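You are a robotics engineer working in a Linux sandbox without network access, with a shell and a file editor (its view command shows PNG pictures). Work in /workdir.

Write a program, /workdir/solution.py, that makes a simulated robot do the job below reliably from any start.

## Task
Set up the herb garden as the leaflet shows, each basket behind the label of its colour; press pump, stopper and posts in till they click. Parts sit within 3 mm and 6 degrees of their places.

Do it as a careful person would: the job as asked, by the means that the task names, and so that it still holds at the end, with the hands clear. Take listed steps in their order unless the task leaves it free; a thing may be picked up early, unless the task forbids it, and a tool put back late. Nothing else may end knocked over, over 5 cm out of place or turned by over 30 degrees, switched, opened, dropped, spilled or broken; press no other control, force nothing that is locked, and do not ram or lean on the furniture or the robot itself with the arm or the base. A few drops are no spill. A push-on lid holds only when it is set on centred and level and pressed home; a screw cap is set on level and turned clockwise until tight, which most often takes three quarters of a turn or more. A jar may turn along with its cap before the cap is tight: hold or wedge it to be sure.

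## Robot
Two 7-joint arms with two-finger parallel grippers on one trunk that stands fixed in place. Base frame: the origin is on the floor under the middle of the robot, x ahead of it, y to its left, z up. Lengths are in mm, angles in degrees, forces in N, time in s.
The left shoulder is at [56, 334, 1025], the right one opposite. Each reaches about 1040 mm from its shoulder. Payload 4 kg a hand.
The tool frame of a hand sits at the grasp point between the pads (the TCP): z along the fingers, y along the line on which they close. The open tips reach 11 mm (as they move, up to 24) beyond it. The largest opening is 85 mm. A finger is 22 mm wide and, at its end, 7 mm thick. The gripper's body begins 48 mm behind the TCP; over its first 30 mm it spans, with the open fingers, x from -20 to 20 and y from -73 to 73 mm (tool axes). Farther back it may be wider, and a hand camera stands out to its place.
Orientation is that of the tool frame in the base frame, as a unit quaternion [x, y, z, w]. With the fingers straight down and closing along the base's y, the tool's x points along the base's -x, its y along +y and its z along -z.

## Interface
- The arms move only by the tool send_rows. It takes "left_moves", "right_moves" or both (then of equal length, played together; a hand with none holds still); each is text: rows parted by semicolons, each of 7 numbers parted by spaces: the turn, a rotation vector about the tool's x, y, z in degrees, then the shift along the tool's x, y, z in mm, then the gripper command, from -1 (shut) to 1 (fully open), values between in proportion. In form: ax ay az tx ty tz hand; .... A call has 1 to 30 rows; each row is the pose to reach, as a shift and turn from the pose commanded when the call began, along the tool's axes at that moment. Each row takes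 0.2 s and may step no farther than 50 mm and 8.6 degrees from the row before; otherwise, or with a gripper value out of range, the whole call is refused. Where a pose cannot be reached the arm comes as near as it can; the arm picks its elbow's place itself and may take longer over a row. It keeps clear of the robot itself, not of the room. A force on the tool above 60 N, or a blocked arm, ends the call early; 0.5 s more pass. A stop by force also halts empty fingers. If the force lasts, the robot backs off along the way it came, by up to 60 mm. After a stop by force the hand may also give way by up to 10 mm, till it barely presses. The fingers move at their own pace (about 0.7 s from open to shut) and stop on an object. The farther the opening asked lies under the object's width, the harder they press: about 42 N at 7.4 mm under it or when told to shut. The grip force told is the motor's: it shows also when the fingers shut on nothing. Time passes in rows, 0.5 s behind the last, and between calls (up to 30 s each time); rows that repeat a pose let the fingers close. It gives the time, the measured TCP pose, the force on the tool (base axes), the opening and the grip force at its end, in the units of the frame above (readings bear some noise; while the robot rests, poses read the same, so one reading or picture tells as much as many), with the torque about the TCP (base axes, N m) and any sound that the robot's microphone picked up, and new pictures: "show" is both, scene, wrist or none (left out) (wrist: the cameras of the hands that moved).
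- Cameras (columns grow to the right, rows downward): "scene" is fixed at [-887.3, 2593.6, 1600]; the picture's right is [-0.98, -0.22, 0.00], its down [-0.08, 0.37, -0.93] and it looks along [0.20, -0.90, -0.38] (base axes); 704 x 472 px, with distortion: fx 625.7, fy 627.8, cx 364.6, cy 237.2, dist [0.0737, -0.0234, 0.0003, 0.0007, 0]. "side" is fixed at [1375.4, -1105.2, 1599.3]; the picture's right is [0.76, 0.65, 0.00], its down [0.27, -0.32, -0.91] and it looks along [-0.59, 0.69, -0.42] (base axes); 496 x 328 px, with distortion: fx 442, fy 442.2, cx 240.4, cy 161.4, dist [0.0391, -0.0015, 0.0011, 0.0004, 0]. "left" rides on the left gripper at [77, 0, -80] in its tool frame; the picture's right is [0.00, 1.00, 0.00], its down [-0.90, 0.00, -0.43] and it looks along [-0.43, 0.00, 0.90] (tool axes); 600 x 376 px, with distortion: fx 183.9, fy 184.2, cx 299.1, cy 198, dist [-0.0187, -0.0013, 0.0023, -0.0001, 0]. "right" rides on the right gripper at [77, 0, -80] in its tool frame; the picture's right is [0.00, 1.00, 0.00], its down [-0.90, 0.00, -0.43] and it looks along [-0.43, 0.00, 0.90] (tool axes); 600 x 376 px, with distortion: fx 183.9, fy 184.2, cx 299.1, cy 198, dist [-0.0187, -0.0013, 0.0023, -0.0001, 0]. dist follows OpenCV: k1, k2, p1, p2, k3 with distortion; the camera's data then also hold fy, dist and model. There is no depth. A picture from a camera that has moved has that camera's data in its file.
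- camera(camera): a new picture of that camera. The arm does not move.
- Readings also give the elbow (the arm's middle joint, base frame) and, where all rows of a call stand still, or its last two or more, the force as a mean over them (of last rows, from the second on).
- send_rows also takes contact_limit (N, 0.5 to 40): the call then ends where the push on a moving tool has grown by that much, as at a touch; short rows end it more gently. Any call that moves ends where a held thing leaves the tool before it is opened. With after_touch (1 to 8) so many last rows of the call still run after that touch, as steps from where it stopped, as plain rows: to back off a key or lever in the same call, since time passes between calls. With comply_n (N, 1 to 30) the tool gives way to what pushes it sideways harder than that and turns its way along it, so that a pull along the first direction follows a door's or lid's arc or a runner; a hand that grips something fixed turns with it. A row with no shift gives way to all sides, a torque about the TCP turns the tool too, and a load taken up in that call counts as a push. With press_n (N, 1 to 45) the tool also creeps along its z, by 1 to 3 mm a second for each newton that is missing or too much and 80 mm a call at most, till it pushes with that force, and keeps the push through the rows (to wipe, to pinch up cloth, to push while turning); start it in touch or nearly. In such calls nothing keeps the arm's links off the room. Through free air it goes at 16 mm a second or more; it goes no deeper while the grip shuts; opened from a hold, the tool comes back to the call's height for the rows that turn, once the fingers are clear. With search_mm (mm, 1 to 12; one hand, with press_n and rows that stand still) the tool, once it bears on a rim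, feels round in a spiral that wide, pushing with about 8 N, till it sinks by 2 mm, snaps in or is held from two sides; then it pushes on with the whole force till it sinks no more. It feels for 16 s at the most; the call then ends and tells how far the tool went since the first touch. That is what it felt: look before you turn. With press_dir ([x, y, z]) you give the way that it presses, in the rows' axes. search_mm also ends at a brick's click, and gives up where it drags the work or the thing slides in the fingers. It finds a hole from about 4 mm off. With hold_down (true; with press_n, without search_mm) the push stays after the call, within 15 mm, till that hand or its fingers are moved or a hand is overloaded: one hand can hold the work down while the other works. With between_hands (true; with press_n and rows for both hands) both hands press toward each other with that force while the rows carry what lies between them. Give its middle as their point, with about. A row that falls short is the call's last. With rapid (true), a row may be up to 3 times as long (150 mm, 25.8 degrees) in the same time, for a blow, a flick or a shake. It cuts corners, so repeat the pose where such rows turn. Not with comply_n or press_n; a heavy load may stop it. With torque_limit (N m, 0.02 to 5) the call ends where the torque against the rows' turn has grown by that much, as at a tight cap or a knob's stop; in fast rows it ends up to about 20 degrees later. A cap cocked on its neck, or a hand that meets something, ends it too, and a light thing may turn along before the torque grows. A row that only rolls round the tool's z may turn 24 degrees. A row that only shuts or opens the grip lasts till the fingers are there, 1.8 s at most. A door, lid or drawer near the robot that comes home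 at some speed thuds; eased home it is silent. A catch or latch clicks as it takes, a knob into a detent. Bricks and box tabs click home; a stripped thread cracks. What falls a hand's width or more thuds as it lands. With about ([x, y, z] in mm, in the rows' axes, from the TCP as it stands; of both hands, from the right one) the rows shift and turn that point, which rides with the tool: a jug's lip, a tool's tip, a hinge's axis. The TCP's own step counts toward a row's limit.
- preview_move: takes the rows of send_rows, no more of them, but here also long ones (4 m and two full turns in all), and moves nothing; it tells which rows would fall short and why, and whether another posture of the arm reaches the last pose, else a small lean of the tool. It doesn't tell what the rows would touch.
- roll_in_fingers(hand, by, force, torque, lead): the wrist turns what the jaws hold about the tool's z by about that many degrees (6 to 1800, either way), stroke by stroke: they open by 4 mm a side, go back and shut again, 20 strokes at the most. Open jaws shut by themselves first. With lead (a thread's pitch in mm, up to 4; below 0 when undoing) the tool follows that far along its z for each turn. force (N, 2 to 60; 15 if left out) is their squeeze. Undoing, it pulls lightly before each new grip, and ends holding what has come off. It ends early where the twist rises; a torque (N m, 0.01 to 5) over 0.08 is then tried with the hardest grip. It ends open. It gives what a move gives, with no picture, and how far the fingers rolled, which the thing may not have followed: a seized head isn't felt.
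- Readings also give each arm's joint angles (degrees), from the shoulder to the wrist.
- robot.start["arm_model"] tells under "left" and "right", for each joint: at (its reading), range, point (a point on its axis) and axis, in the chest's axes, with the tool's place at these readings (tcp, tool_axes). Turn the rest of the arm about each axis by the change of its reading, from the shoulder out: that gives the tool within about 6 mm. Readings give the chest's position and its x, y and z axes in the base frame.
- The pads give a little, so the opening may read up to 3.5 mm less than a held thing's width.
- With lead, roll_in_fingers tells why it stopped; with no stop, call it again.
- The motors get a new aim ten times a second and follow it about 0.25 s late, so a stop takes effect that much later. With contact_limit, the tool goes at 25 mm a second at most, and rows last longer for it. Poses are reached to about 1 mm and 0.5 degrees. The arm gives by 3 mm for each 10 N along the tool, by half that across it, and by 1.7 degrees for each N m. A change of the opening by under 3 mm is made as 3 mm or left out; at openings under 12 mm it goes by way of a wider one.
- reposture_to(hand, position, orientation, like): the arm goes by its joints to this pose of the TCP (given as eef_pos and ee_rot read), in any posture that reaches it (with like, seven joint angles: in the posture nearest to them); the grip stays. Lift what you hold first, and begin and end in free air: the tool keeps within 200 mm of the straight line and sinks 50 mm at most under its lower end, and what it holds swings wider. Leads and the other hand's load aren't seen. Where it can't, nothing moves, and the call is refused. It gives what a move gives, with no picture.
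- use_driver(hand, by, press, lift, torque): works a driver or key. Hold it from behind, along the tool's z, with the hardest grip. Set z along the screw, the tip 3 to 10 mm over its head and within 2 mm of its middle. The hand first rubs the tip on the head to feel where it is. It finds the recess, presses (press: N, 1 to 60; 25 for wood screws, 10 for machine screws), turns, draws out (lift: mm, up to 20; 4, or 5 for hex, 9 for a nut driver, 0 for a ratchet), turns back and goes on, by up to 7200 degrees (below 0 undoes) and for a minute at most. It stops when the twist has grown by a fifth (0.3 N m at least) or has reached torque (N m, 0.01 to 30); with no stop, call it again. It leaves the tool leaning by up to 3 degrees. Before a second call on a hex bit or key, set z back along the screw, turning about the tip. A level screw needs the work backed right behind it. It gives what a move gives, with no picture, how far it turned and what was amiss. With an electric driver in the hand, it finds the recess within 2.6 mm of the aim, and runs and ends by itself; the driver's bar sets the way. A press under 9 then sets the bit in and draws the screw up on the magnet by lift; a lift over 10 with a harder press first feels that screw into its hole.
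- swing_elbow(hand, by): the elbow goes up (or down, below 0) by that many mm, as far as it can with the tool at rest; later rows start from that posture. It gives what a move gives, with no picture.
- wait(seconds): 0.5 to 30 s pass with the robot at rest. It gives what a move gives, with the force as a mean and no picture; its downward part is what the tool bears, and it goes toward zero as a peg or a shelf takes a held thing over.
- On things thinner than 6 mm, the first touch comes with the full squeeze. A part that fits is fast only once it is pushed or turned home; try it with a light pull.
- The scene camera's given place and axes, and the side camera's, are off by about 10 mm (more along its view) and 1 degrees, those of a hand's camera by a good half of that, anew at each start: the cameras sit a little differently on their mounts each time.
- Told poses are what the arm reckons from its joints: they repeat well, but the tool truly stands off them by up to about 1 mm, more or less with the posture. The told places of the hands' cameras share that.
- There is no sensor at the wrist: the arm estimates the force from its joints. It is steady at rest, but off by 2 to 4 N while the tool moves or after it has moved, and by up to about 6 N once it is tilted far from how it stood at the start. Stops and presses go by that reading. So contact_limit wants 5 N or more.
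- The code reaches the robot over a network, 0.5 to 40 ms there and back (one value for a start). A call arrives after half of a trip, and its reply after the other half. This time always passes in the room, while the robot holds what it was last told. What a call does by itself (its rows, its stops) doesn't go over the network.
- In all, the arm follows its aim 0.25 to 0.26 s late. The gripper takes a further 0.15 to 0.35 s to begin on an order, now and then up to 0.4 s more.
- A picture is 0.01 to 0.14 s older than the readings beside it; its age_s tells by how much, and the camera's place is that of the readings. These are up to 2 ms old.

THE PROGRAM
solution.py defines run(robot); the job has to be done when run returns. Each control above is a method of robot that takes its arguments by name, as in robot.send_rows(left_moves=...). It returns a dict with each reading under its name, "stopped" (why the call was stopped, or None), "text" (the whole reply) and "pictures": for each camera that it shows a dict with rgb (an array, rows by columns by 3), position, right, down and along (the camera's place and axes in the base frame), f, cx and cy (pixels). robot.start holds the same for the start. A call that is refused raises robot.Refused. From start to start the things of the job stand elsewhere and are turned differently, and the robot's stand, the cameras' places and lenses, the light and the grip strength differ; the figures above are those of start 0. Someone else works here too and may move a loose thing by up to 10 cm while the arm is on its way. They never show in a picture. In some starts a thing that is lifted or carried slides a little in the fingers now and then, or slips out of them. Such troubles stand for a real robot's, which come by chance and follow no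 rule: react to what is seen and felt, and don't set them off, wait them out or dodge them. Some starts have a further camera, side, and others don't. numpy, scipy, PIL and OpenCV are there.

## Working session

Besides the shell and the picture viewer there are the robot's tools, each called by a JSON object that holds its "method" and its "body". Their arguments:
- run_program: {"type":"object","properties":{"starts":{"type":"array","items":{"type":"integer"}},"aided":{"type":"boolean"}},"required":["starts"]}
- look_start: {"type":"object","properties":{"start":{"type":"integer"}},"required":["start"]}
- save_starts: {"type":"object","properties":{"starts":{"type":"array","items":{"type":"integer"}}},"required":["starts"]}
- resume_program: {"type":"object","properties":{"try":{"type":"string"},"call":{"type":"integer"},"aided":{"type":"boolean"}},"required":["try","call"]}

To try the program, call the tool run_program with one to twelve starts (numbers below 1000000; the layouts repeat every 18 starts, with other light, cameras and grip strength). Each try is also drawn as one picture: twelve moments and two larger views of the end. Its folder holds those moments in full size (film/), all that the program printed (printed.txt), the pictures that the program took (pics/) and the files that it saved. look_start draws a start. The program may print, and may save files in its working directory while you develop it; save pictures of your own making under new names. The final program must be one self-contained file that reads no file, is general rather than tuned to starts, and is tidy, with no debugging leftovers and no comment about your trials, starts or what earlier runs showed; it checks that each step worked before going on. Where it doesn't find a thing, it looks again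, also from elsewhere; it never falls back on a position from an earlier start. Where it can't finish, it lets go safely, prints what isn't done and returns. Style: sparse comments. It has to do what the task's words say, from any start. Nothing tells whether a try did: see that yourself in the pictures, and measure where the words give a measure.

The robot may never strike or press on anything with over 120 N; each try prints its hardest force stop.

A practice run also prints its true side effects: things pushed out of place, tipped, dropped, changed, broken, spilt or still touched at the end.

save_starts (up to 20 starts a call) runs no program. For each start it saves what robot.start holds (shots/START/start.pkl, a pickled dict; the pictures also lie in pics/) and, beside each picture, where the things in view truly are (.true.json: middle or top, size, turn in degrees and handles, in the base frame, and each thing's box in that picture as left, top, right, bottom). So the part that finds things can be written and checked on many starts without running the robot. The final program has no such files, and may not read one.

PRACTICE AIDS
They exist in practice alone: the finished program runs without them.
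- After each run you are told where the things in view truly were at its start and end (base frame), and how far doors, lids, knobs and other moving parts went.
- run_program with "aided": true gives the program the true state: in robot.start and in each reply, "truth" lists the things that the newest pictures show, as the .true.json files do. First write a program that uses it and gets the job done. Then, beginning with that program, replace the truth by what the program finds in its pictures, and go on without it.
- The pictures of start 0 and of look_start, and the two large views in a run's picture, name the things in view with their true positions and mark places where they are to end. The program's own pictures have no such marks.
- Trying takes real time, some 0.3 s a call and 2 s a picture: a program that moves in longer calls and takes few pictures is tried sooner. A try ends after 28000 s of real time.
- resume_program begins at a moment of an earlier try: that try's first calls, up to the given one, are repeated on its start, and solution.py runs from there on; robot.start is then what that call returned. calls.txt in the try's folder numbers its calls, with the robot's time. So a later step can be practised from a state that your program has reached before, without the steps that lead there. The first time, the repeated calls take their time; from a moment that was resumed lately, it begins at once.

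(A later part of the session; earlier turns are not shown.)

```bash
cd /workdir; cat dev/src/80_job.py; cat dev/hooks.py
```

```text
# ---------------------------------------------------------------- the job

# The left camera's places for looking over the table, with the tool's yaw and tilt; mirrored for the right one.
SURVEY = [((520, 450, 1060), 0, 32), ((520, 270, 1060), 0, 32), ((520, 90, 1060), 0, 32), ((540, -60, 1060), 0, 32),
          ((700, 30, 1060), 30, 30), ((640, 200, 1060), -20, 5), ((720, 330, 1060), -50, 25), ((600, 420, 1040), -70, 45)]
BOARD_FROM_TANK = pose((-84, 0, -12))
# Soft parts are gripped only till the fingers feel this force.
SOFT = {"plug": 1.0, "dome": 2.5}
# Heights over its seat from which a part is looked at, and at which it begins to enter.
HOVER = {"pump": 72, "deck": 28, "stopper": 25, "basket": 50, "plug": 50, "dome": 28, "post": 32, "bar": 32}
ENTRY = {"pump": 5, "deck": 7, "stopper": 6, "basket": 36, "plug": 36, "dome": 10, "post": 18, "bar": 17}
# Shifts by which a part that stands on a rim is tried again, in three rounds with a new look before each.
NUDGES = [[(0, 0), (-1.2, 0), (1.2, 0), (0, 1.2), (0, -1.2)], [(0, 0), (-1.2, 1.2), (1.2, -1.2), (1.2, 1.2), (-1.2, -1.2)],
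          [(0, 0), (-2.3, 0), (2.3, 0), (0, 2.3), (0, -2.3)]]
FOUND, ATTEMPTS = 0.33, 14

Step = collections.namedtuple("Step", "kind colour base seat")


class Job:
    def __init__(self, robot):
        self.robot = robot
        self.arms = {hand: Arm(robot, hand) for hand in HANDS}
        self.tank, self.board, self.deck = Part("tank"), Part("board"), Part("deck")
        self.baskets = [Part("basket", colour) for colour in BASKET_COLOURS]
        self.parts = [self.tank, self.board, self.deck, Part("bar"), *self.baskets, Part("pump"), Part("stopper")]
        self.parts += [Part(kind) for kind in 3 * ["plug"] + 3 * ["dome"] + 2 * ["post"]]
        self.held = self.grasp = None
        self.surveys, self.shunned, self.labels = 0, [], BASKET_COLOURS

    def others(self, *but):
        return [part for part in self.parts if part.T is not None and part is not self.held and part not in but]

    def steps(self):
        """The steps that are still to be done, in their order."""
        tank, deck = self.tank, self.deck
        steps = [Step("pump", None, tank, pose((*CRADLE, 6))), Step("deck", None, tank, pose(58 * Z)),
                 Step("stopper", None, deck, pose((*FILLER_SEAT, 5)))]
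        steps += [Step("basket", colour, deck, pose((*at, -25))) for colour, at in zip(self.labels, BASKET_SEATS)]
        steps += [Step(kind, None, basket, pose(z * Z)) for kind, z in (("plug", 4), ("dome", 39)) for basket in self.baskets]
        steps += [Step("post", None, tank, pose((*at, 47))) for at in POST_SEATS] + [Step("bar", None, tank, pose(168 * Z))]
        return [step for step in steps if not any(
            part.placed and part.kind == step.kind and part.base is step.base and norm(part.on_base[:3, 3] - step.seat[:3, 3]) < 8
            for part in self.parts)]

    def read_labels(self, views):
        """Notes the colours of the deck's labels, from left to right."""
        votes = np.zeros((3, 3))
        for view, (i, (_, y)) in itertools.product(views, enumerate(BASKET_SEATS)):
            P = to_world(self.deck.T, vec(*itertools.product((-47, -44, -41), y + np.arange(-18, 19, 3), [11])))
            pixels = view.project(P[view.sees(P, self.others(self.deck))])
            votes[i] += [sample(view.likeness(colour), pixels).sum() for colour in BASKET_COLOURS]
        order = max(itertools.permutations(range(3)), key=lambda order: votes[range(3), order].sum())
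        self.labels = [BASKET_COLOURS[k] for k in order]

    # ---- moving

    def points(self, arm):
        """The hand and what it holds, as points in the tool's frame."""
        points = [hand_points(round(opening)) for opening in (arm.opening, max(arm.aim, arm.opening))]
        if self.held:
            points[1] = np.pad(to_local(self.grasp, self.held.shape.skin), ((0, 0), (0, 1)))
        return np.vstack(points)

    def stops(self, arm, start, end):
        stops = way(arm.name, start, end, self.points(arm), self.others())
        if stops is None:
            raise Setback("there is no clear way")
        return stops[1:]

    def travel(self, arm, end, then=()):
        """Goes to end in a posture that also reaches the poses that are to follow."""
        for elbow in (35, 0, -40, 70, None):
            stops = self.stops(arm, arm.command, end)
            if arm.able([*stops, *then]):
                return arm.follow(stops, 30 if self.held else 42)
            if elbow is not None:
                aloft = vec(540, np.clip(arm.pose[1, 3], *sorted(arm.side * vec(150, 400))), 1080)
                arm.follow(self.stops(arm, arm.command, pose(aloft, arm.command[:3, :3])))
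                with contextlib.suppress(self.robot.Refused):
                    arm.unwind(pose(aloft, end[:3, :3]), elbow)
        raise Setback(f"the {arm.name} arm cannot get there")

    def park(self, *arms):
        for arm in arms:
            if norm(arm.pose[:3, 3] - arm.rest[:3, 3]) > 20:
                self.travel(arm, arm.rest)

    def use(self, hand):
        self.park(*(arm for arm in self.arms.values() if arm.name != hand))
        return self.arms[hand]

    # ---- looking

    def look(self, arm, tools):
        views = []
        for T in tools:
            arm.aim = FULL_OPENING
            self.travel(arm, T)
            views.append(arm.view())
        return views

    def look_at(self, arm, part):
        tools = vantages(arm.name, part, self.others(part), 2)
        return self.look(arm, sorted(tools, key=lambda T: norm(T[:3, 3] - arm.pose[:3, 3])))

    def settle(self, part, T):
        """Notes a part's pose, and that of all that sits on it."""
        part.T = T
        if part is self.tank:
            self.board.T = T @ BOARD_FROM_TANK
        for child in self.parts:
            if child.placed and child.base is part:
                self.settle(child, T @ child.on_base)

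    def survey(self):
        """Looks over the whole table, each time from somewhat elsewhere, and finds what is not where it was."""
        shift = vec(30, 35, 15) * (0, 1, -1)[self.surveys % 3] * (1, 1, 0) + 15 * Z * bool(self.surveys)
        views = []
        if not self.surveys:
            for arm in self.arms.values():
                arm.face_away()
                arm.follow([arm.rest])
                arm.unwind(arm.rest, 35)
        for hand in HANDS:
            arm, own, offsets = self.use(hand), [], []
            for eye, yaw, tilt in SURVEY:
                R = orientation(yaw * arm.side, tilt)
                own += self.look(arm, [pose((eye + shift) * (1, arm.side, 1) - R @ CAMERA_MOUNT[:3, 3], R)])
                offsets.append(own[-1].tool[:3, 3] - arm.read("eef_pos"))
            if not self.surveys:
                arm.mount, arm.gain, arm.offset = mount_error(own), board_gain(own), np.median(offsets, axis=0)
            for view in own:
                view.mount(arm.mount)
                view.gain = arm.gain
            views += own
        self.surveys += 1
        self.take_stock(views)

    def take_stock(self, views):
        lost = []
        for part in self.parts:
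            if part.T is None:
                lost.append(part)
            elif part is not self.board:
                fit = refine(part, views, self.others(part), freedom((3, 3, 3), (3, 3, 3)))
                if fit.count > 150 and fit.score < (0.6 * FOUND if part.placed else 1.2 * FOUND):
                    lost.append(part)
                elif not part.placed:
                    self.settle(part, levelled(fit, views, self.others(part)).T)
                    part.views = views
        volume = Volume(views, *WORK_SPACE) if lost else None
        for i, part in enumerate(lost):
            if part is not self.board:
                known = self.others(*(other for other in lost[i:] if other is not self.board or part is self.tank))
                fit = find(part, volume, known, guesses=[] if part.T is None else [part.T])
                if not fit or fit.score < FOUND or merit(fit, known) < 1:
                    part.T = part.T if part.placed else None
                elif not part.placed or misplacement(part, fit.T) > 5:
                    part.placed, part.views = False, views
                    self.settle(part, fit.T)
        if self.tank.T is None:
            raise Setback("the tank is not to be seen")

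    def inspect(self, arm, part):
        """Fits a loose part to two close pictures."""
        views, others = self.look_at(arm, part), self.others(part)
        fit = refine(part, views, others, freedom((4, 4, 3), (6, 6, 6)), (5, 2.5, 1.3, 0.7))
        if fit.score < FOUND:
            raise Setback(f"the {part.name} is not where it was")
        if part.kind in ("plug", "dome", "pump"):
            older = sorted(part.views, key=lambda view: norm(view.eye - part.centre))[:4] if misplacement(part, fit.T) < 5 else []
            best = find(part, Volume(views + older, fit.centre - 50, fit.centre + 50), others, 1, [fit.T]) or fit
            if angle(best.T[:3, 2], fit.T[:3, 2]) > 30:
                fit = refine(best, views, others, freedom((3, 3, 3), (3, 3, 3)))
        part.T, part.views = levelled(fit, views, others).T, views

    def refit(self, base, views, hiding=()):
        """Fits the tank, and what lies between it and this base, to close pictures."""
        if base is not self.tank:
            self.refit(base.base, views, hiding)
        doubt = freedom((3, 3, 1.5), (0.1, 0.1, 1)) if base is self.tank else freedom((1, 1, 0.5), (0.1, 0.1, 0.5))
        fit = refine(base, views, [*self.others(base), *hiding], doubt, (4, 2, 1, 0.7)[2 * (base is not self.tank):])
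        if fit.score > 0.25:
            self.settle(base, fit.T)
        elif fit.count > 60 and base is self.tank:
            raise Setback("the tank is not where it was")

    def in_hand(self, view):
        """The held part as the picture shows it."""
        part = self.held.at(view.tool @ inverse(self.grasp))
        ray, y = unit(part.centre - view.eye), view.tool[:3, 1]
        across = unit(np.cross(y, ray))
        firm = refine(part, [view], [], freedom((0.7, 0.3, 0.1), (0.3, 0.6, 0.3), np.column_stack([across, y, np.cross(across, y)])), (1.3, 0.7))
        part.score = 0
        return firm if firm.score > 0.25 else part

    # ---- handling

    def pick(self, arm, part, leg):
        grasp, others = inverse(part.T) @ leg.pick, self.others(part)
        openings = np.round(leg.width) + vec(LEAST_PLAY, 14, 20)
        rooms = [gaps(leg.pick[None], hand_points(opening), others, np.inf).min() for opening in openings]
        arm.aim = max(opening for opening, room in zip(openings, rooms) if room >= min(rooms[0] - 0.3, 3))
        target = self.stance(arm, part, leg.target, grasp, leg.width)
        above = shifted(leg.pick, 45 * Z)
        self.travel(arm, above, [leg.pick, above, shifted(target, 35 * Z), target])
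        fit = refine(part, [arm.view()], others, freedom((1, 1, 0.3), (0.3, 0.3, 1)))
        if fit.count > 15 and fit.score < 0.17:
            raise Setback(f"the {part.name} has gone")
        tool = (fit.T if fit.score > FOUND else part.T) @ grasp
        arm.reach(shifted(tool, 35 * Z))
        if arm.feel_down(tool) > 3:
            raise Setback(f"the fingers met something on their way to the {part.name}")
        if part.kind in SOFT:
            arm.pinch(leg.width, SOFT[part.kind])
        else:
            arm.grip(leg.width - (4.5 if part.kind == "basket" else 10))
        if arm.empty or abs(arm.opening - leg.width) > 4.5:
            raise Setback(f"the fingers missed the {part.name}")
        self.held, self.grasp, part.views = part, grasp @ pose(to_local(tool, arm.pose[:3, 3]) * (1, 0, 1)), []
        self.gripped = arm.view()

    def stance(self, arm, part, T, grasp, width):
        """The best tool pose for having the part at T in this grasp."""
        costs, tools = stances(part.kind, T, grasp[None], vec(width), self.others(part), [arm.name], slack=2.5)
        if np.isinf(costs[0, 0]):
            raise Setback(f"the {part.name} cannot be set down as it is held")
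        return tools[0, 0]

    def aim_over(self, arm, leg, step):
        """Brings the held part over its place and returns the tool pose that sets it there."""
        part, lift = self.held, (HOVER[self.held.kind] if leg.last else 25) * Z

        def tool():
            T = step.base.T @ shifted(step.seat, DROP.get(part.kind, 0) * Z) if leg.last else leg.target
            return self.stance(arm, part, T, self.grasp, leg.width)

        T = tool()
        self.travel(arm, shifted(T, lift), [T])
        for _ in range(3):
            view = arm.view()
            seen = self.in_hand(view)
            if arm.empty and (part.kind not in SOFT or seen.score < FOUND):
                raise Slipped("it has left the fingers")
            self.grasp = inverse(seen.T) @ view.tool
            if leg.last:
                self.refit(step.base, [view], [seen])
            before, T = T, self.nearest(tool(), T)
            if norm(T[:3, 3] - before[:3, 3]) < 3.5 and angle(T[:3, 2], before[:3, 2]) < 3:
                break
            arm.reach(shifted(T, lift))
        return T

    def nearest(self, T, to):
        """Of the tool poses that put the held part where T does, the one most like another."""
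        spins = np.arange(-180, 180, 1.0 if self.held.kind in ROUND else 360 / len(symmetries(self.held.kind)))
        tools = [T @ inverse(self.grasp) @ pose(R=turn(spin * Z)) @ self.grasp for spin in [0, *spins[len(spins) == 1:]]]
        return max(tools, key=lambda tool: np.trace(tool[:3, :3].T @ to[:3, :3]))

    def lower(self, arm, T, entry, nudges):
        """Lowers the held part to T; where it stands on a rim, tries a little to each side. True once it is in."""
        beyond, inside = 1 if self.held.kind in SOFT else 3, min(entry / 2, 8) + 1.5 * (self.held.kind in CLICKING)
        for nudge in nudges:
            aim = shifted(T, (*nudge, 0))
            arm.reach(shifted(aim, (entry + 4) * Z))
            if arm.feel_down(shifted(aim, -beyond * Z)) - beyond < inside or arm.clicked:
                return True
            arm.ease()
        return False

    def release(self, arm):
        arm.ease()
        part, self.held = self.held, None
        if not part.placed:
            part.T = arm.pose @ inverse(self.grasp)
        arm.grip(arm.opening + LEAST_PLAY + 1)
        arm.follow([shifted(arm.command, 45 * Z)], 15)

    def set_down(self, arm, leg):
        self.lower(arm, self.aim_over(arm, leg, None), 8, [(0, 0)])
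        self.release(arm)

    def put(self, arm, leg, step):
        part, arm.clicked = self.held, False
        for nudges in NUDGES:
            T = self.aim_over(arm, leg, step)
            try:
                done = self.lower(arm, T, ENTRY[part.kind], nudges) and (part.kind not in CLICKING or arm.press())
            finally:
                if arm.clicked and part.kind in CLICKING:
                    part.seat(step.base, step.base.T @ step.seat)
            if done:
                return self.release(arm)
            arm.follow([shifted(T, (ENTRY[part.kind] + 6) * Z)], 10)
        raise Setback(f"the {part.name} does not go in")

    def confirm(self, arm, part, step):
        """Looks whether the part sits in its place, and notes where it is."""
        part.T = step.base.T @ step.seat
        views = self.look_at(arm, part)
        self.refit(step.base, views)
        goal = step.base.T @ step.seat
        fit = refine(part.at(goal), views, self.others(part), freedom((2, 2, 1.5), (2.5, 2.5, 2.5)))
        off = fit.centre - part.at(goal).centre
        if fit.score > 0.28 and norm(off) < 2.7 and misplacement(fit, goal) < 5:
            part.seat(step.base, shifted(goal, off * (1, 1, 0)) if part.kind in ROUND else fit.T)
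            if part is self.deck:
                self.read_labels(views)
        elif fit.score > FOUND:
            part.T = fit.T
        else:
            raise Setback(f"the {part.name} is not in its place")

    def take(self, part, goal, hand):
        """Looks closely at a part and picks it up; returns the arm and the leg that it is to make."""
        self.inspect(self.use(hand), part)
        leg = route(part, goal, self.others(part), self.shunned, hand=hand)
        if not leg:
            raise Setback(f"the {part.name} cannot be taken")
        arm = self.use(leg.hand)
        self.shunned.append((leg.hand, leg.pick))
        self.pick(arm, part, leg)
        self.shunned.clear()
        return arm, leg

    def make_room(self, parts, goal):
        """Moves away the loose thing that lies nearest to these parts or to their goal."""
        P = np.vstack([to_world(T, parts[0].shape.skin) for T in (goal, *(part.T for part in parts))])
        loose = [other for other in self.others(self.tank, self.board, *parts) if not other.placed]
        for other in sorted(loose, key=lambda other: other.distance(P).min()):
            leg = other.distance(P).min() < 70 and route(other, None, self.others(other), self.shunned)
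            if leg:
                return self.set_down(*self.take(other, None, leg.hand))
        raise Setback(f"no {parts[0].name} can be reached")

    def advance(self, step):
        """Moves one part once for this step."""
        goal = step.base.T @ step.seat
        loose = [part for part in self.others() if (part.kind, part.colour) == step[:2] and not part.placed]
        if not loose:
            raise Setback(f"no {step.kind} is to be seen")
        for part in loose:
            if misplacement(part, goal) < 5 and part.kind not in CLICKING:
                self.confirm(self.use(HANDS[int(goal[1, 3] < 0)]), part, step)
                if part.placed:
                    return
        for direct in (True, False):
            plans = [(leg, part) for part in loose if (leg := route(part, goal, self.others(part), self.shunned, direct))]
            if plans:
                break
        else:
            return self.make_room(loose, goal)
        leg, part = min(plans, key=lambda plan: plan[0].cost)
        arm, leg = self.take(part, goal, leg.hand)
        if not leg.last:
            return self.set_down(arm, leg)
        self.put(arm, leg, step)
        if not part.placed:
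            self.confirm(arm, part, step)

    def set_aside(self, arm):
        """Sets the held part down on the board; failing that, on whatever is under it."""
        part, width = self.held, arm.opening
        part.T = arm.pose @ inverse(self.grasp)
        places = resting_places(part, self.others())
        costs = [stances(part.kind, T, self.grasp[None], vec(width), self.others(), [arm.name], slack=2.5)[0][0, 0] for T in places]
        with contextlib.suppress(Setback, self.robot.Refused):
            if np.isfinite(costs).any():
                return self.set_down(arm, Leg(0, arm.name, width, None, places[np.argmin(costs)], False))
        arm.feel_down(shifted(arm.command, -min(arm.command[2, 3] - BOARD_Z, 145) * Z))

    def recover(self, slipped):
        """Lets go of what is held and lifts the hands clear."""
        for arm in self.arms.values():
            with contextlib.suppress(Setback, self.robot.Refused):
                arm.ease()
                if self.held and not (slipped or self.held.placed) and arm.aim < FULL_OPENING:
                    self.set_aside(arm)
            with contextlib.suppress(Setback, self.robot.Refused):
                if arm.aim < FULL_OPENING:
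                    arm.grip(arm.opening + LEAST_PLAY)
                if arm.pose[2, 3] < 900:
                    arm.follow([shifted(arm.command, 60 * Z)], 15)
        if self.held and not self.held.placed:
            self.held.T = None
        self.held = None

    def work(self):
        """Does the steps in order, till a last look shows them all done or one has failed too often."""
        tries, known = collections.Counter(), False
        while max(tries.values(), default=0) < ATTEMPTS:
            steps = self.steps()
            tries[len(steps)] += 1
            try:
                if known and steps:
                    self.advance(steps[0])
                else:
                    self.survey()
                    known = True
                    if not self.steps():
                        break
            except (Setback, self.robot.Refused) as trouble:
                print(f"{steps[0].kind if steps else 'last look'}: {trouble}")
                self.recover(isinstance(trouble, Slipped))
                known = False


def run(robot):
    job = Job(robot)
    job.work()
    for arm in job.arms.values():
        with contextlib.suppress(Setback, robot.Refused):
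            job.park(arm)
    left = [" ".join(filter(None, (step.colour, step.kind))) for step in job.steps()]
    print("Not done: " + ", ".join(left) if left else "The herb garden is set up.")
import pickle, time, traceback
np.set_printoptions(suppress=True, precision=1, linewidth=250)
KIND={'garden tank':'tank','water pump':'pump','grow deck':'deck','filler stopper':'stopper','basil basket':'basket','thyme basket':'basket','dill basket':'basket','peat plug':'plug','clear dome':'dome','lamp post':'post','light bar':'bar','garden board':'board'}
DBG=dict(calls=0,pics=[],truth=[],t0=time.time(),job=None)
def log(*a): print('[%d p%d %ds]'%(DBG['calls'],len(DBG['pics']),time.time()-DBG['t0']),*a,flush=True)
def terr(part):
    c=[t for t in DBG['truth'] if KIND.get(t['name'])==part.kind]
    if not c or part.T is None: return ''
    t=min(c,key=lambda t:norm(part.centre-t['centre']))
    return 'err%s tilt %.0f/%d'%(part.centre-t['centre'],angle(part.T[:3,2],Z),t['tilt'])+('' if part.kind in ROUND else ' yaw %.1f/%d'%(np.degrees(np.arctan2(-part.T[0,1],part.T[1,1]))-90,t['yaw']))
class Spy:
    def __init__(s,r): s.r=r;s.start=r.start;s.Refused=r.Refused
    def __getattr__(s,n):
        def call(**k):
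            DBG['calls']+=1
            try: rep=getattr(s.r,n)(**k)
            except s.Refused as e: log('REFUSED',n,e);raise
            if n=='camera':
                DBG['truth']=rep.get('truth') or [];DBG['last']=dict(rep['pictures'][k['camera']],hand=k['camera'],truth=DBG['truth'],call=DBG['calls'])
            elif n=='preview_move':
                if 'short' in rep['text']: log('   preview',rep['text'][-170:])
            elif n=='reposture_to': log('   reposture',k['hand'],np.round(k['like']),'->',np.round(rep[k['hand']+'_joint angles']),rep['stopped'] or '')
            elif (rep.get('stopped') and 'contact_limit' not in k) or rep.get('heard'): log('   stop',rep.get('stopped'),'heard',rep.get('heard'))
            return rep
        return call
def wrap(cls,name,after):
    f=getattr(cls,name)
    def g(*a,**k):
        r=f(*a,**k);after(r,*a);return r
    setattr(cls,name,g)
_refine=refine
def refine(*a,**k):
    r=_refine(*a,**k);DBG.setdefault('fits',[]).append(r);del DBG['fits'][:-12];return r
def sc(n=1): return ' '.join('%s %.2f/%d'%(f.kind,f.score,f.count) for f in DBG['fits'][-n:])
def onview(v,arm):
    j=DBG['job'];c=DBG['last'];c['jpg']=cv2.imencode('.png',c.pop('rgb'))[1]
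    c.update(width=v.opening,mount=arm.mount,gain=arm.gain,tag=traceback.extract_stack()[-3].name,parts=[(p.kind,p.colour,p.T) for p in j.others()],held=j.held and (j.held.kind,j.held.colour,j.grasp))
    DBG['pics'].append(c)
def dsc(h,T): return 'tilt%d tw%d d%d'%(angle(T[:3,2],-Z)*np.sign(T[2,0]+.01),twist_of(h,T)[0],norm(wrist_of(h,T)))
def rel(p): return to_local(p.base.T,p.T[:3,3]) if p.placed else 'NOT PLACED'
wrap(Arm,'view',onview)
wrap(Arm,'feel_down',lambda r,a,T,*_:log('   down left %.1f xy'%r,(a.pose[:3,3]-T[:3,3])[:2],'load',a.load,'w %.1f'%a.opening,'STOP' if a.reply['stopped'] else ''))
def onsend(r,a,*_):
    if traceback.extract_stack()[-3].name=='press': log('   bear',a.load,a.pose[:3,3],a.command[:3,3]-a.pose[:3,3],(r or '')[30:70])
wrap(Arm,'send',onsend)
wrap(Arm,'press',lambda r,a:log('   eased',r,a.load,a.pose[:3,3]))
def thand(p,v):
    c=[t for t in DBG['truth'] if KIND.get(t['name'])==p.kind]
    if not c: return ''
    t=min(c,key=lambda t:norm(p.centre-t['centre']))
    return 'TRUE%s tilt %d/%.0f'%((vec(*t['centre'])-p.centre)@v.tool[:3,:3],t['tilt'],angle(p.T[:3,2],Z))
wrap(Arm,'grip',lambda r,a,o:log('    grip %.1f: %.1f f %.1f'%(o,a.opening,a.read('grip_force'))) if traceback.extract_stack()[-3].name=='pinch' and a.aim<DBG.get('aim',99) and not DBG.update(aim=a.aim) else DBG.update(aim=a.aim))
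wrap(Job,'take_stock',lambda r,j,v:log('stock',[p.name+' LOST' for p in j.parts if p.T is None],'steps left',len(j.steps()),{h:(a.mount,a.gain) for h,a in j.arms.items()} if j.surveys==1 else ''))
wrap(Job,'inspect',lambda r,j,a,p:log('INSPECT',p.name,a.name,p.centre,terr(p),sc()))
wrap(Job,'pick',lambda r,j,a,p,l:log('  picked c%.0f'%l.cost,dsc(a.name,l.pick),'last' if l.last else 'STAGE','w %.1f/%.1f f %.1f'%(a.opening,l.width,a.read('grip_force')),np.round(a.read('joint angles')).astype(int),sc(),thand(p.at(j.gripped.tool@inverse(j.grasp)),j.gripped)))
def onhand(r,j,v):
    d=inverse(v.tool)@r.T;e=inverse(j.grasp);F=DBG['fits']
    log('  inhand',to_world(d,r.shape.centre)-to_world(e,r.shape.centre),rotvec_of(d[:3,:3]@e[:3,:3].T),sc(),thand(j.held.at(v.tool@e),v))
wrap(Job,'in_hand',onhand)
wrap(Job,'aim_over',lambda r,j,a,l,s:log('  over',dsc(a.name,r),np.round(a.read('joint angles')).astype(int),*((sc(1+(s.base.kind!='tank')+(s.base.kind=='basket')),terr(s.base)) if l.last else ())))
def onconf(r,j,a,p,s,*_):
    f=DBG['fits'][-1];g=s.base.T@s.seat
    log('  CONFIRM',p.name,p.placed,f.centre-p.at(g).centre,'mis %.1f'%misplacement(f,g),sc(),terr(f))
wrap(Job,'confirm',onconf)
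_init=Job.__init__
def _i(j,r): _init(j,r);DBG['job']=j
Job.__init__=_i
ATTEMPTS=6
_run=run
def run(robot):
    try: _run(Spy(robot))
    finally:
        pickle.dump(DBG['pics'],open('pics.pkl','wb'));log('end cpu %.0f'%time.process_time())
```

```bash
cd /workdir; cat dev/src/10_geometry.py dev/src/20_parts.py dev/src/30_hand.py
```

```text
"""Sets up the herb garden: pump, deck, stopper, baskets, plugs, domes, posts, light bar.

Units are mm, degrees and N. Poses are 4x4 matrices. A part's own frame has its origin
in the middle of its foot and, in the finished garden, the axes of the tank.
"""
import collections
import contextlib
import functools
import itertools

import cv2
import numpy as np
from scipy import ndimage
from scipy.optimize import least_squares
from scipy.spatial.transform import Rotation

X, Y, Z = np.eye(3)
HANDS = ("left", "right")


# ---------------------------------------------------------------- geometry

def vec(*values):
    return np.array(values, float)


def norm(v):
    return np.sqrt((v * v).sum(-1))


def unit(v):
    return v / np.maximum(norm(v), 1e-9)[..., None]


def turn(rotvec):
    return Rotation.from_rotvec(rotvec, degrees=True).as_matrix()


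def rotvec_of(R):
    return Rotation.from_matrix(R).as_rotvec(degrees=True)


def angle(a, b):
    return np.degrees(np.arccos(np.clip((unit(a) * unit(b)).sum(-1), -1, 1)))


def swing(a, b):
    """The shortest rotation that takes direction a to direction b."""
    axis = np.cross(a, b)
    return turn((unit(axis) if norm(axis) > 1e-9 else Y) * angle(a, b))


def pose(p=(0, 0, 0), R=np.eye(3)):
    T = np.eye(4)
    T[:3, :3], T[:3, 3] = R, p
    return T


def inverse(T):
    return pose(-T[:3, 3] @ T[:3, :3], T[:3, :3].T)


def shifted(T, by):
    return pose(T[:3, 3] + by, T[:3, :3])


def to_world(T, P):
    return P @ T[:3, :3].T + T[:3, 3]


def to_local(T, P):
    return (P - T[:3, 3]) @ T[:3, :3]


def spread(a, b, step):
    n = max(int(round(abs(b - a) / step)), 1)
    return a + (b - a) * (np.arange(n) + 0.5) / n


def slab(origin, way, low, high):
    way = np.where(np.abs(way) < 1e-9, 1e-9, way)
    a, b = (low - origin) / way, (high - origin) / way
    return np.minimum(a, b), np.maximum(a, b)


class Box:
    def __init__(self, half_x, half_y, z0, z1, at=(0, 0), colour=None):
        self.centre = vec(*at, (z0 + z1) / 2)
        self.half = vec(half_x, half_y, (z1 - z0) / 2)
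        self.colour = colour

    def distance(self, P):
        q = np.abs(P - self.centre) - self.half
        return norm(np.maximum(q, 0)) + np.minimum(q.max(-1), 0)

    def span(self, eye, way, grow):
        """Where the rays eye + t * way enter and leave."""
        a, b = slab(eye - self.centre, way, -self.half - grow, self.half + grow)
        return a.max(-1), b.min(-1)

    def hull(self):
        return self.centre + self.half * vec(*itertools.product((-1, 1), repeat=3))

    def edges(self, eye, step):
        points, tangents = [], []
        for i, a, b in itertools.product(range(3), (-1, 1), (-1, 1)):
            if self.half[i] > 2.5:
                along = spread(1.5 - self.half[i], self.half[i] - 1.5, step)
                start = self.centre + np.roll([0, a, b], i) * self.half
                points.append(start + np.outer(along, np.eye(3)[i]))
                tangents.append(np.tile(np.eye(3)[i], (len(along), 1)))
        return np.vstack(points), np.vstack(tangents)


class Cone:
    def __init__(self, r0, r1, z0, z1, at=(0, 0), colour=None):
        self.r0, self.r1, self.z0, self.z1 = r0, r1, z0, z1
        self.at = vec(*at, 0)
        self.slope = (r1 - r0) / (z1 - z0)
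        self.colour = colour

    def radius(self, z):
        return self.r0 + self.slope * (z - self.z0)

    def distance(self, P):
        z = P[..., 2]
        r = np.hypot(P[..., 0] - self.at[0], P[..., 1] - self.at[1])
        a = r - self.radius(np.clip(z, self.z0, self.z1))
        b = np.maximum(self.z0 - z, z - self.z1)
        return np.hypot(np.maximum(a, 0), np.maximum(b, 0)) + np.minimum(np.maximum(a, b), 0)

    def span(self, eye, way, grow):
        o = eye - self.at
        t0, t1 = slab(o[..., 2], way[..., 2], self.z0 - grow, self.z1 + grow)
        r, dr = self.radius(o[..., 2]) + grow, self.slope * way[..., 2]
        a = way[..., 0] ** 2 + way[..., 1] ** 2 - dr ** 2
        a = np.where(np.abs(a) < 1e-9, 1e-9, a)
        b = way[..., 0] * o[..., 0] + way[..., 1] * o[..., 1] - r * dr
        root = b * b - a * (o[..., 0] ** 2 + o[..., 1] ** 2 - r * r)
        width = np.sqrt(np.maximum(root, 0)) / np.abs(a)
        near, far = -b / a - width, -b / a + width
        enter = np.where(a > 0, near, np.where(dr > 0, far, -np.inf))
        leave = np.where(a > 0, far, np.where(dr > 0, np.inf, near))
        return np.maximum(t0, enter), np.minimum(t1, leave)

    def ring(self, z, turns):
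        out = np.stack([np.cos(turns), np.sin(turns), 0 * turns], -1)
        return self.at + self.radius(z) * out + z * Z, np.cross(Z, out)

    def hull(self):
        turns = np.radians(np.arange(0, 360, 30))
        return np.vstack([self.ring(z, turns)[0] for z in (self.z0, self.z1)])

    def edges(self, eye, step):
        lines = [self.ring(z, spread(0, 2 * np.pi, min(step / self.radius(z), 0.5)))
                 for z in (self.z0, self.z1)]
        e = eye - self.at
        ratio = self.radius(e[2]) / max(np.hypot(e[0], e[1]), 1e-6)
        if abs(ratio) < 1:
            z = spread(self.z0, self.z1, step)
            for side in (-1, 1):
                t = np.arctan2(e[1], e[0]) + side * np.arccos(ratio)
                out = vec(np.cos(t), np.sin(t), 0)
                lines.append((self.at + np.outer(self.radius(z), out) + np.outer(z, Z),
                              np.tile(unit(Z + self.slope * out), (len(z), 1))))
        return np.vstack([p for p, _ in lines]), np.vstack([t for _, t in lines])


class Shape:
    """Solids less holes. Marks only show in pictures; walls stand in for the solids in collisions."""

    def __init__(self, solids, holes=(), marks=(), walls=None, rounding=0):
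        self.solids, self.holes, self.marks = list(solids), list(holes), list(marks)
        self.walls, self.rounding = walls or self.solids, rounding
        self.hull = np.vstack([s.hull() for s in self.solids])
        self.centre = (self.hull.min(0) + self.hull.max(0)) / 2
        self.size = np.ptp(self.hull, axis=0)
        self.radius = norm(self.hull - self.centre).max()

    def skin(self):
        """Points on the solids' edges and sides."""
        eyes = self.centre + 1000 * vec(X, Y)
        return np.vstack([self.hull] + [s.edges(eye, 7)[0] for s in self.solids for eye in eyes[:1 + isinstance(s, Cone)]])

    def distance(self, P):
        return np.min([s.distance(P) for s in self.walls], axis=0)

    def hits(self, eye, way, grow=0.0):
        """For each ray eye + t * way, the t and the index of the first solid that it meets."""
        gaps = [h.span(eye, way, 0.05 + abs(grow)) for h in self.holes]
        first = []
        for solid in self.solids:
            t0, t1 = solid.span(eye, way, grow)
            for a, b in gaps + gaps[:1]:
                t0 = np.where((a <= t0) & (t0 < b), b, t0)
            first.append(np.where((t0 < t1) & (t1 > 0), t0, np.inf))
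        return np.min(first, axis=0), np.argmin(first, axis=0)


# ---------------------------------------------------------------- the kit

TABLE_Z, BOARD_Z = 720.0, 732.0
POST_SEATS = [(0, 119), (0, -119)]
BASKET_SEATS = [(-14, 64), (-14, 0), (-14, -64)]
FILLER_SEAT = (30, -64)
CRADLE = (23.5, 0)
RINGS = [(15, -195), (15, -260), (15, -325)]
HOLDERS = [(15, -398), (90, -398)]
BASKET_COLOURS = ("green", "purple", "yellow")

RIBS = ([Box(1.5, 16, 6, 11, (CRADLE[0] + x, 0), "black") for x in (-15.3, 15.3)]
        + [Box(11, 1.5, 6, 11, (CRADLE[0], y), "black") for y in (-22.3, 22.3)])
SHAPES = {
    "tank": Shape(
        [Box(55, 136, 0, 65, colour="white")],
        [Box(47.6, 99.3, 6, 65)] + [Cone(5.6, 5.6, 46, 65, at) for at in POST_SEATS],
        RIBS,
        [Box(3.7, 136, 0, 65, (x, 0)) for x in (-51.3, 51.3)]
        + [Box(55, 18.4, 0, 65, (0, y)) for y in (-117.7, 117.7)] + [Box(55, 136, 0, 6)] + RIBS),
    "pump": Shape([Box(12.7, 20, 0, 26, colour="black"), Cone(3.8, 3.8, 26, 36, colour="blue")], rounding=3),
    "deck": Shape(
        [Box(53, 104, 7, 11, colour="grey"), Box(46.6, 98.3, 0, 7, colour="grey"),
         Box(5, 25, 11, 29, (30, 0), "grey")],
        [Box(43.6, 95.3, 0, 7), Cone(10.2, 10.2, 7, 11, FILLER_SEAT)]
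        + [Cone(16.5, 16.5, 7, 11, at) for at in BASKET_SEATS],
        [Box(6, 21, 11, 11.1, (-44, y)) for _, y in BASKET_SEATS]),
    "stopper": Shape([Cone(9.5, 9.5, 0, 6, colour="blue"), Cone(14, 14, 6, 9, colour="blue"),
                      Cone(7, 7, 9, 22.5, colour="blue")]),
    "basket": Shape([Cone(12, 15.3, 0, 36), Cone(22.5, 22.5, 36, 39), Cone(18.4, 18.4, 39, 48.6)],
                    [Cone(10, 14.8, 4, 48.6)]),
    "plug": Shape([Cone(8.4, 12, 0, 46.6, colour="brown")], rounding=2.2),
    "dome": Shape([Cone(22.3, 22.3, 0, 21, colour="clear"), Cone(22.3, 19.5, 21, 26, colour="clear"),
                   Cone(19.5, 11, 26, 30, colour="clear")]),
    "post": Shape([Cone(4.7, 4.7, 0, 18, colour="black"), Cone(7.5, 7.5, 18, 121, colour="metal"),
                   Cone(4.2, 4.2, 121, 132, colour="gold"), Cone(4.2, 2, 132, 138, colour="gold")]),
    "bar": Shape([Box(22, 135, 0, 16, colour="white")], [Cone(5.3, 5.3, 0, 16, at) for at in POST_SEATS],
                 [Box(1, 90, 16, 16.1, (x, 0)) for x in (-8, 0, 8)]),
    "board": Shape([Box(140, 430, 0, 12)] + [Cone(13.5, 13.5, 12, 23, at) for at in RINGS]
                   + [Cone(13, 13, 12, 30, at) for at in HOLDERS],
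                   [Cone(10, 10, 12, 23, at) for at in RINGS] + [Cone(6, 6, 12, 30, at) for at in HOLDERS]),
}
ROUND = ("stopper", "basket", "plug", "dome", "post")
CLICKING = ("pump", "stopper", "post")


class Part:
    def __init__(self, kind, colour=None, T=None):
        self.kind, self.colour, self.T = kind, colour, T
        self.shape = SHAPES[kind]
        self.name = f"{colour} {kind}" if colour else kind
        self.placed, self.base, self.on_base, self.views = False, None, None, []

    def at(self, T):
        return Part(self.kind, self.colour, T)

    def seat(self, base, T):
        self.placed, self.base, self.on_base, self.T = True, base, inverse(base.T) @ T, T

    @property
    def centre(self):
        return to_world(self.T, self.shape.centre)

    @property
    def colours(self):
        return [solid.colour or self.colour for solid in self.shape.solids]

    @property
    def key_colour(self):
        return "gold" if self.kind == "post" else self.colours[0]

    def distance(self, P):
        return self.shape.distance(to_local(self.T, P))

    def hides(self, eye, P, grow=1.5):
        eye = to_local(self.T, eye)
        return self.shape.hits(eye, to_local(self.T, P) - eye, grow)[0] < 1


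def symmetries(kind):
    """The turns about its z that leave a part looking the same."""
    step = 15 if kind in ROUND else 180 if kind in ("pump", "bar") else 360
    return np.array([pose(R=turn(yaw * Z)) for yaw in range(0, 360, step)])


def misplacement(part, T):
    """How far the part's ends lie from where they would be at pose T."""
    P = np.outer((0, 1), part.shape.size * Z) if part.kind in ROUND else part.shape.hull
    return min(norm(to_world(part.T, P) - to_world(T @ S, P)).max() for S in symmetries(part.kind)[:2])


# ---------------------------------------------------------------- the hand

FULL_OPENING = 85.0
PAD_POINTS = 96
CAMERA_MOUNT = pose((77, 0, -80), Rotation.from_euler("xyz", (-25.5, 0, 90), degrees=True).as_matrix())


def tip_reach(opening):
    """How far the finger tips stand beyond the TCP."""
    return np.sqrt(57.5 ** 2 - (opening / 2 - 5.7) ** 2) - 33.5


def finger_links(opening):
    """The links of both fingers as (frame in the tool's, box)."""
    g, tip = opening / 2, tip_reach(opening)
    lean = np.radians(-7 + 46 * (1 - opening / FULL_OPENING))
    knuckle = (30.6 + 31.7 * np.cos(lean), -83.8 + 31.7 * np.sin(lean))
    heel = (g + 26.5, tip - 48.5)
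    bars = [((g + 3.75, tip - 37), (g + 3.75, tip), 11, 3.75),
            ((g + 10, tip - 45), (g + 8.5, tip - 5), 6.6, 3),
            ((g + 7.5, tip - 44.3), heel, 8, 6.5),
            (heel, knuckle, 11.5, 6.5),
            ((g + 7.5, tip - 41), (13.2, -78), 17, 6),
            ((10, -48.5), (10, -90), 12, 11)]
    links = []
    for side in (1, -1):
        for a, b, half_x, half_y in bars:
            a, b = vec(0, side * a[0], a[1]), vec(0, side * b[0], b[1])
            along = unit(b - a)
            links.append((pose(a, np.column_stack([X, np.cross(along, X), along])),
                          Box(half_x, half_y, 0, norm(b - a))))
    return links


@functools.cache
def hand_points(opening):
    """Points of the hand in the tool's frame, each with the room that it needs; the pads' points first."""
    rows = []
    for i, (frame, box) in sorted(enumerate(finger_links(opening)), key=lambda link: link[0] % 6):
        (half_x, half_y, half_z), pad = box.half, i % 6 == 0
        along = np.linspace(0, 2 * half_z, int(half_z / (3 if pad else 5)) + 2)
        P = vec(*itertools.product((-half_x, 0, half_x), (-half_y, half_y), along))
        rows += [(*p, 0.7 if i % 6 < 2 else 3.5) for p in to_world(frame, P)]
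    rows += [(0, 0, z, 43 if z > -190 else 54) for z in range(-124, -330, -17)]
    rows += [(32 * np.cos(a), 32 * np.sin(a), -93, 11) for a in np.radians(range(0, 360, 30))]
    rows += [(-45, y, z, 15) for y in (-7, 7) for z in (-91, -102, -112)]
    rows += [(x, y, z, 20) for x in (76, 91) for y in (-4, 4) for z in (-89, -103)] + [(55, 0, -112, 18)]
    rows += [(60, y, -162, 28) for y in (-27, 0, 27)]
    return vec(*rows)


def orientation(yaw, tilt):
    """Fingers down, then tilted toward the heading yaw, with the camera on that side."""
    return turn(yaw * Z) @ turn(-tilt * Y) @ np.diag((1.0, -1, -1))
```

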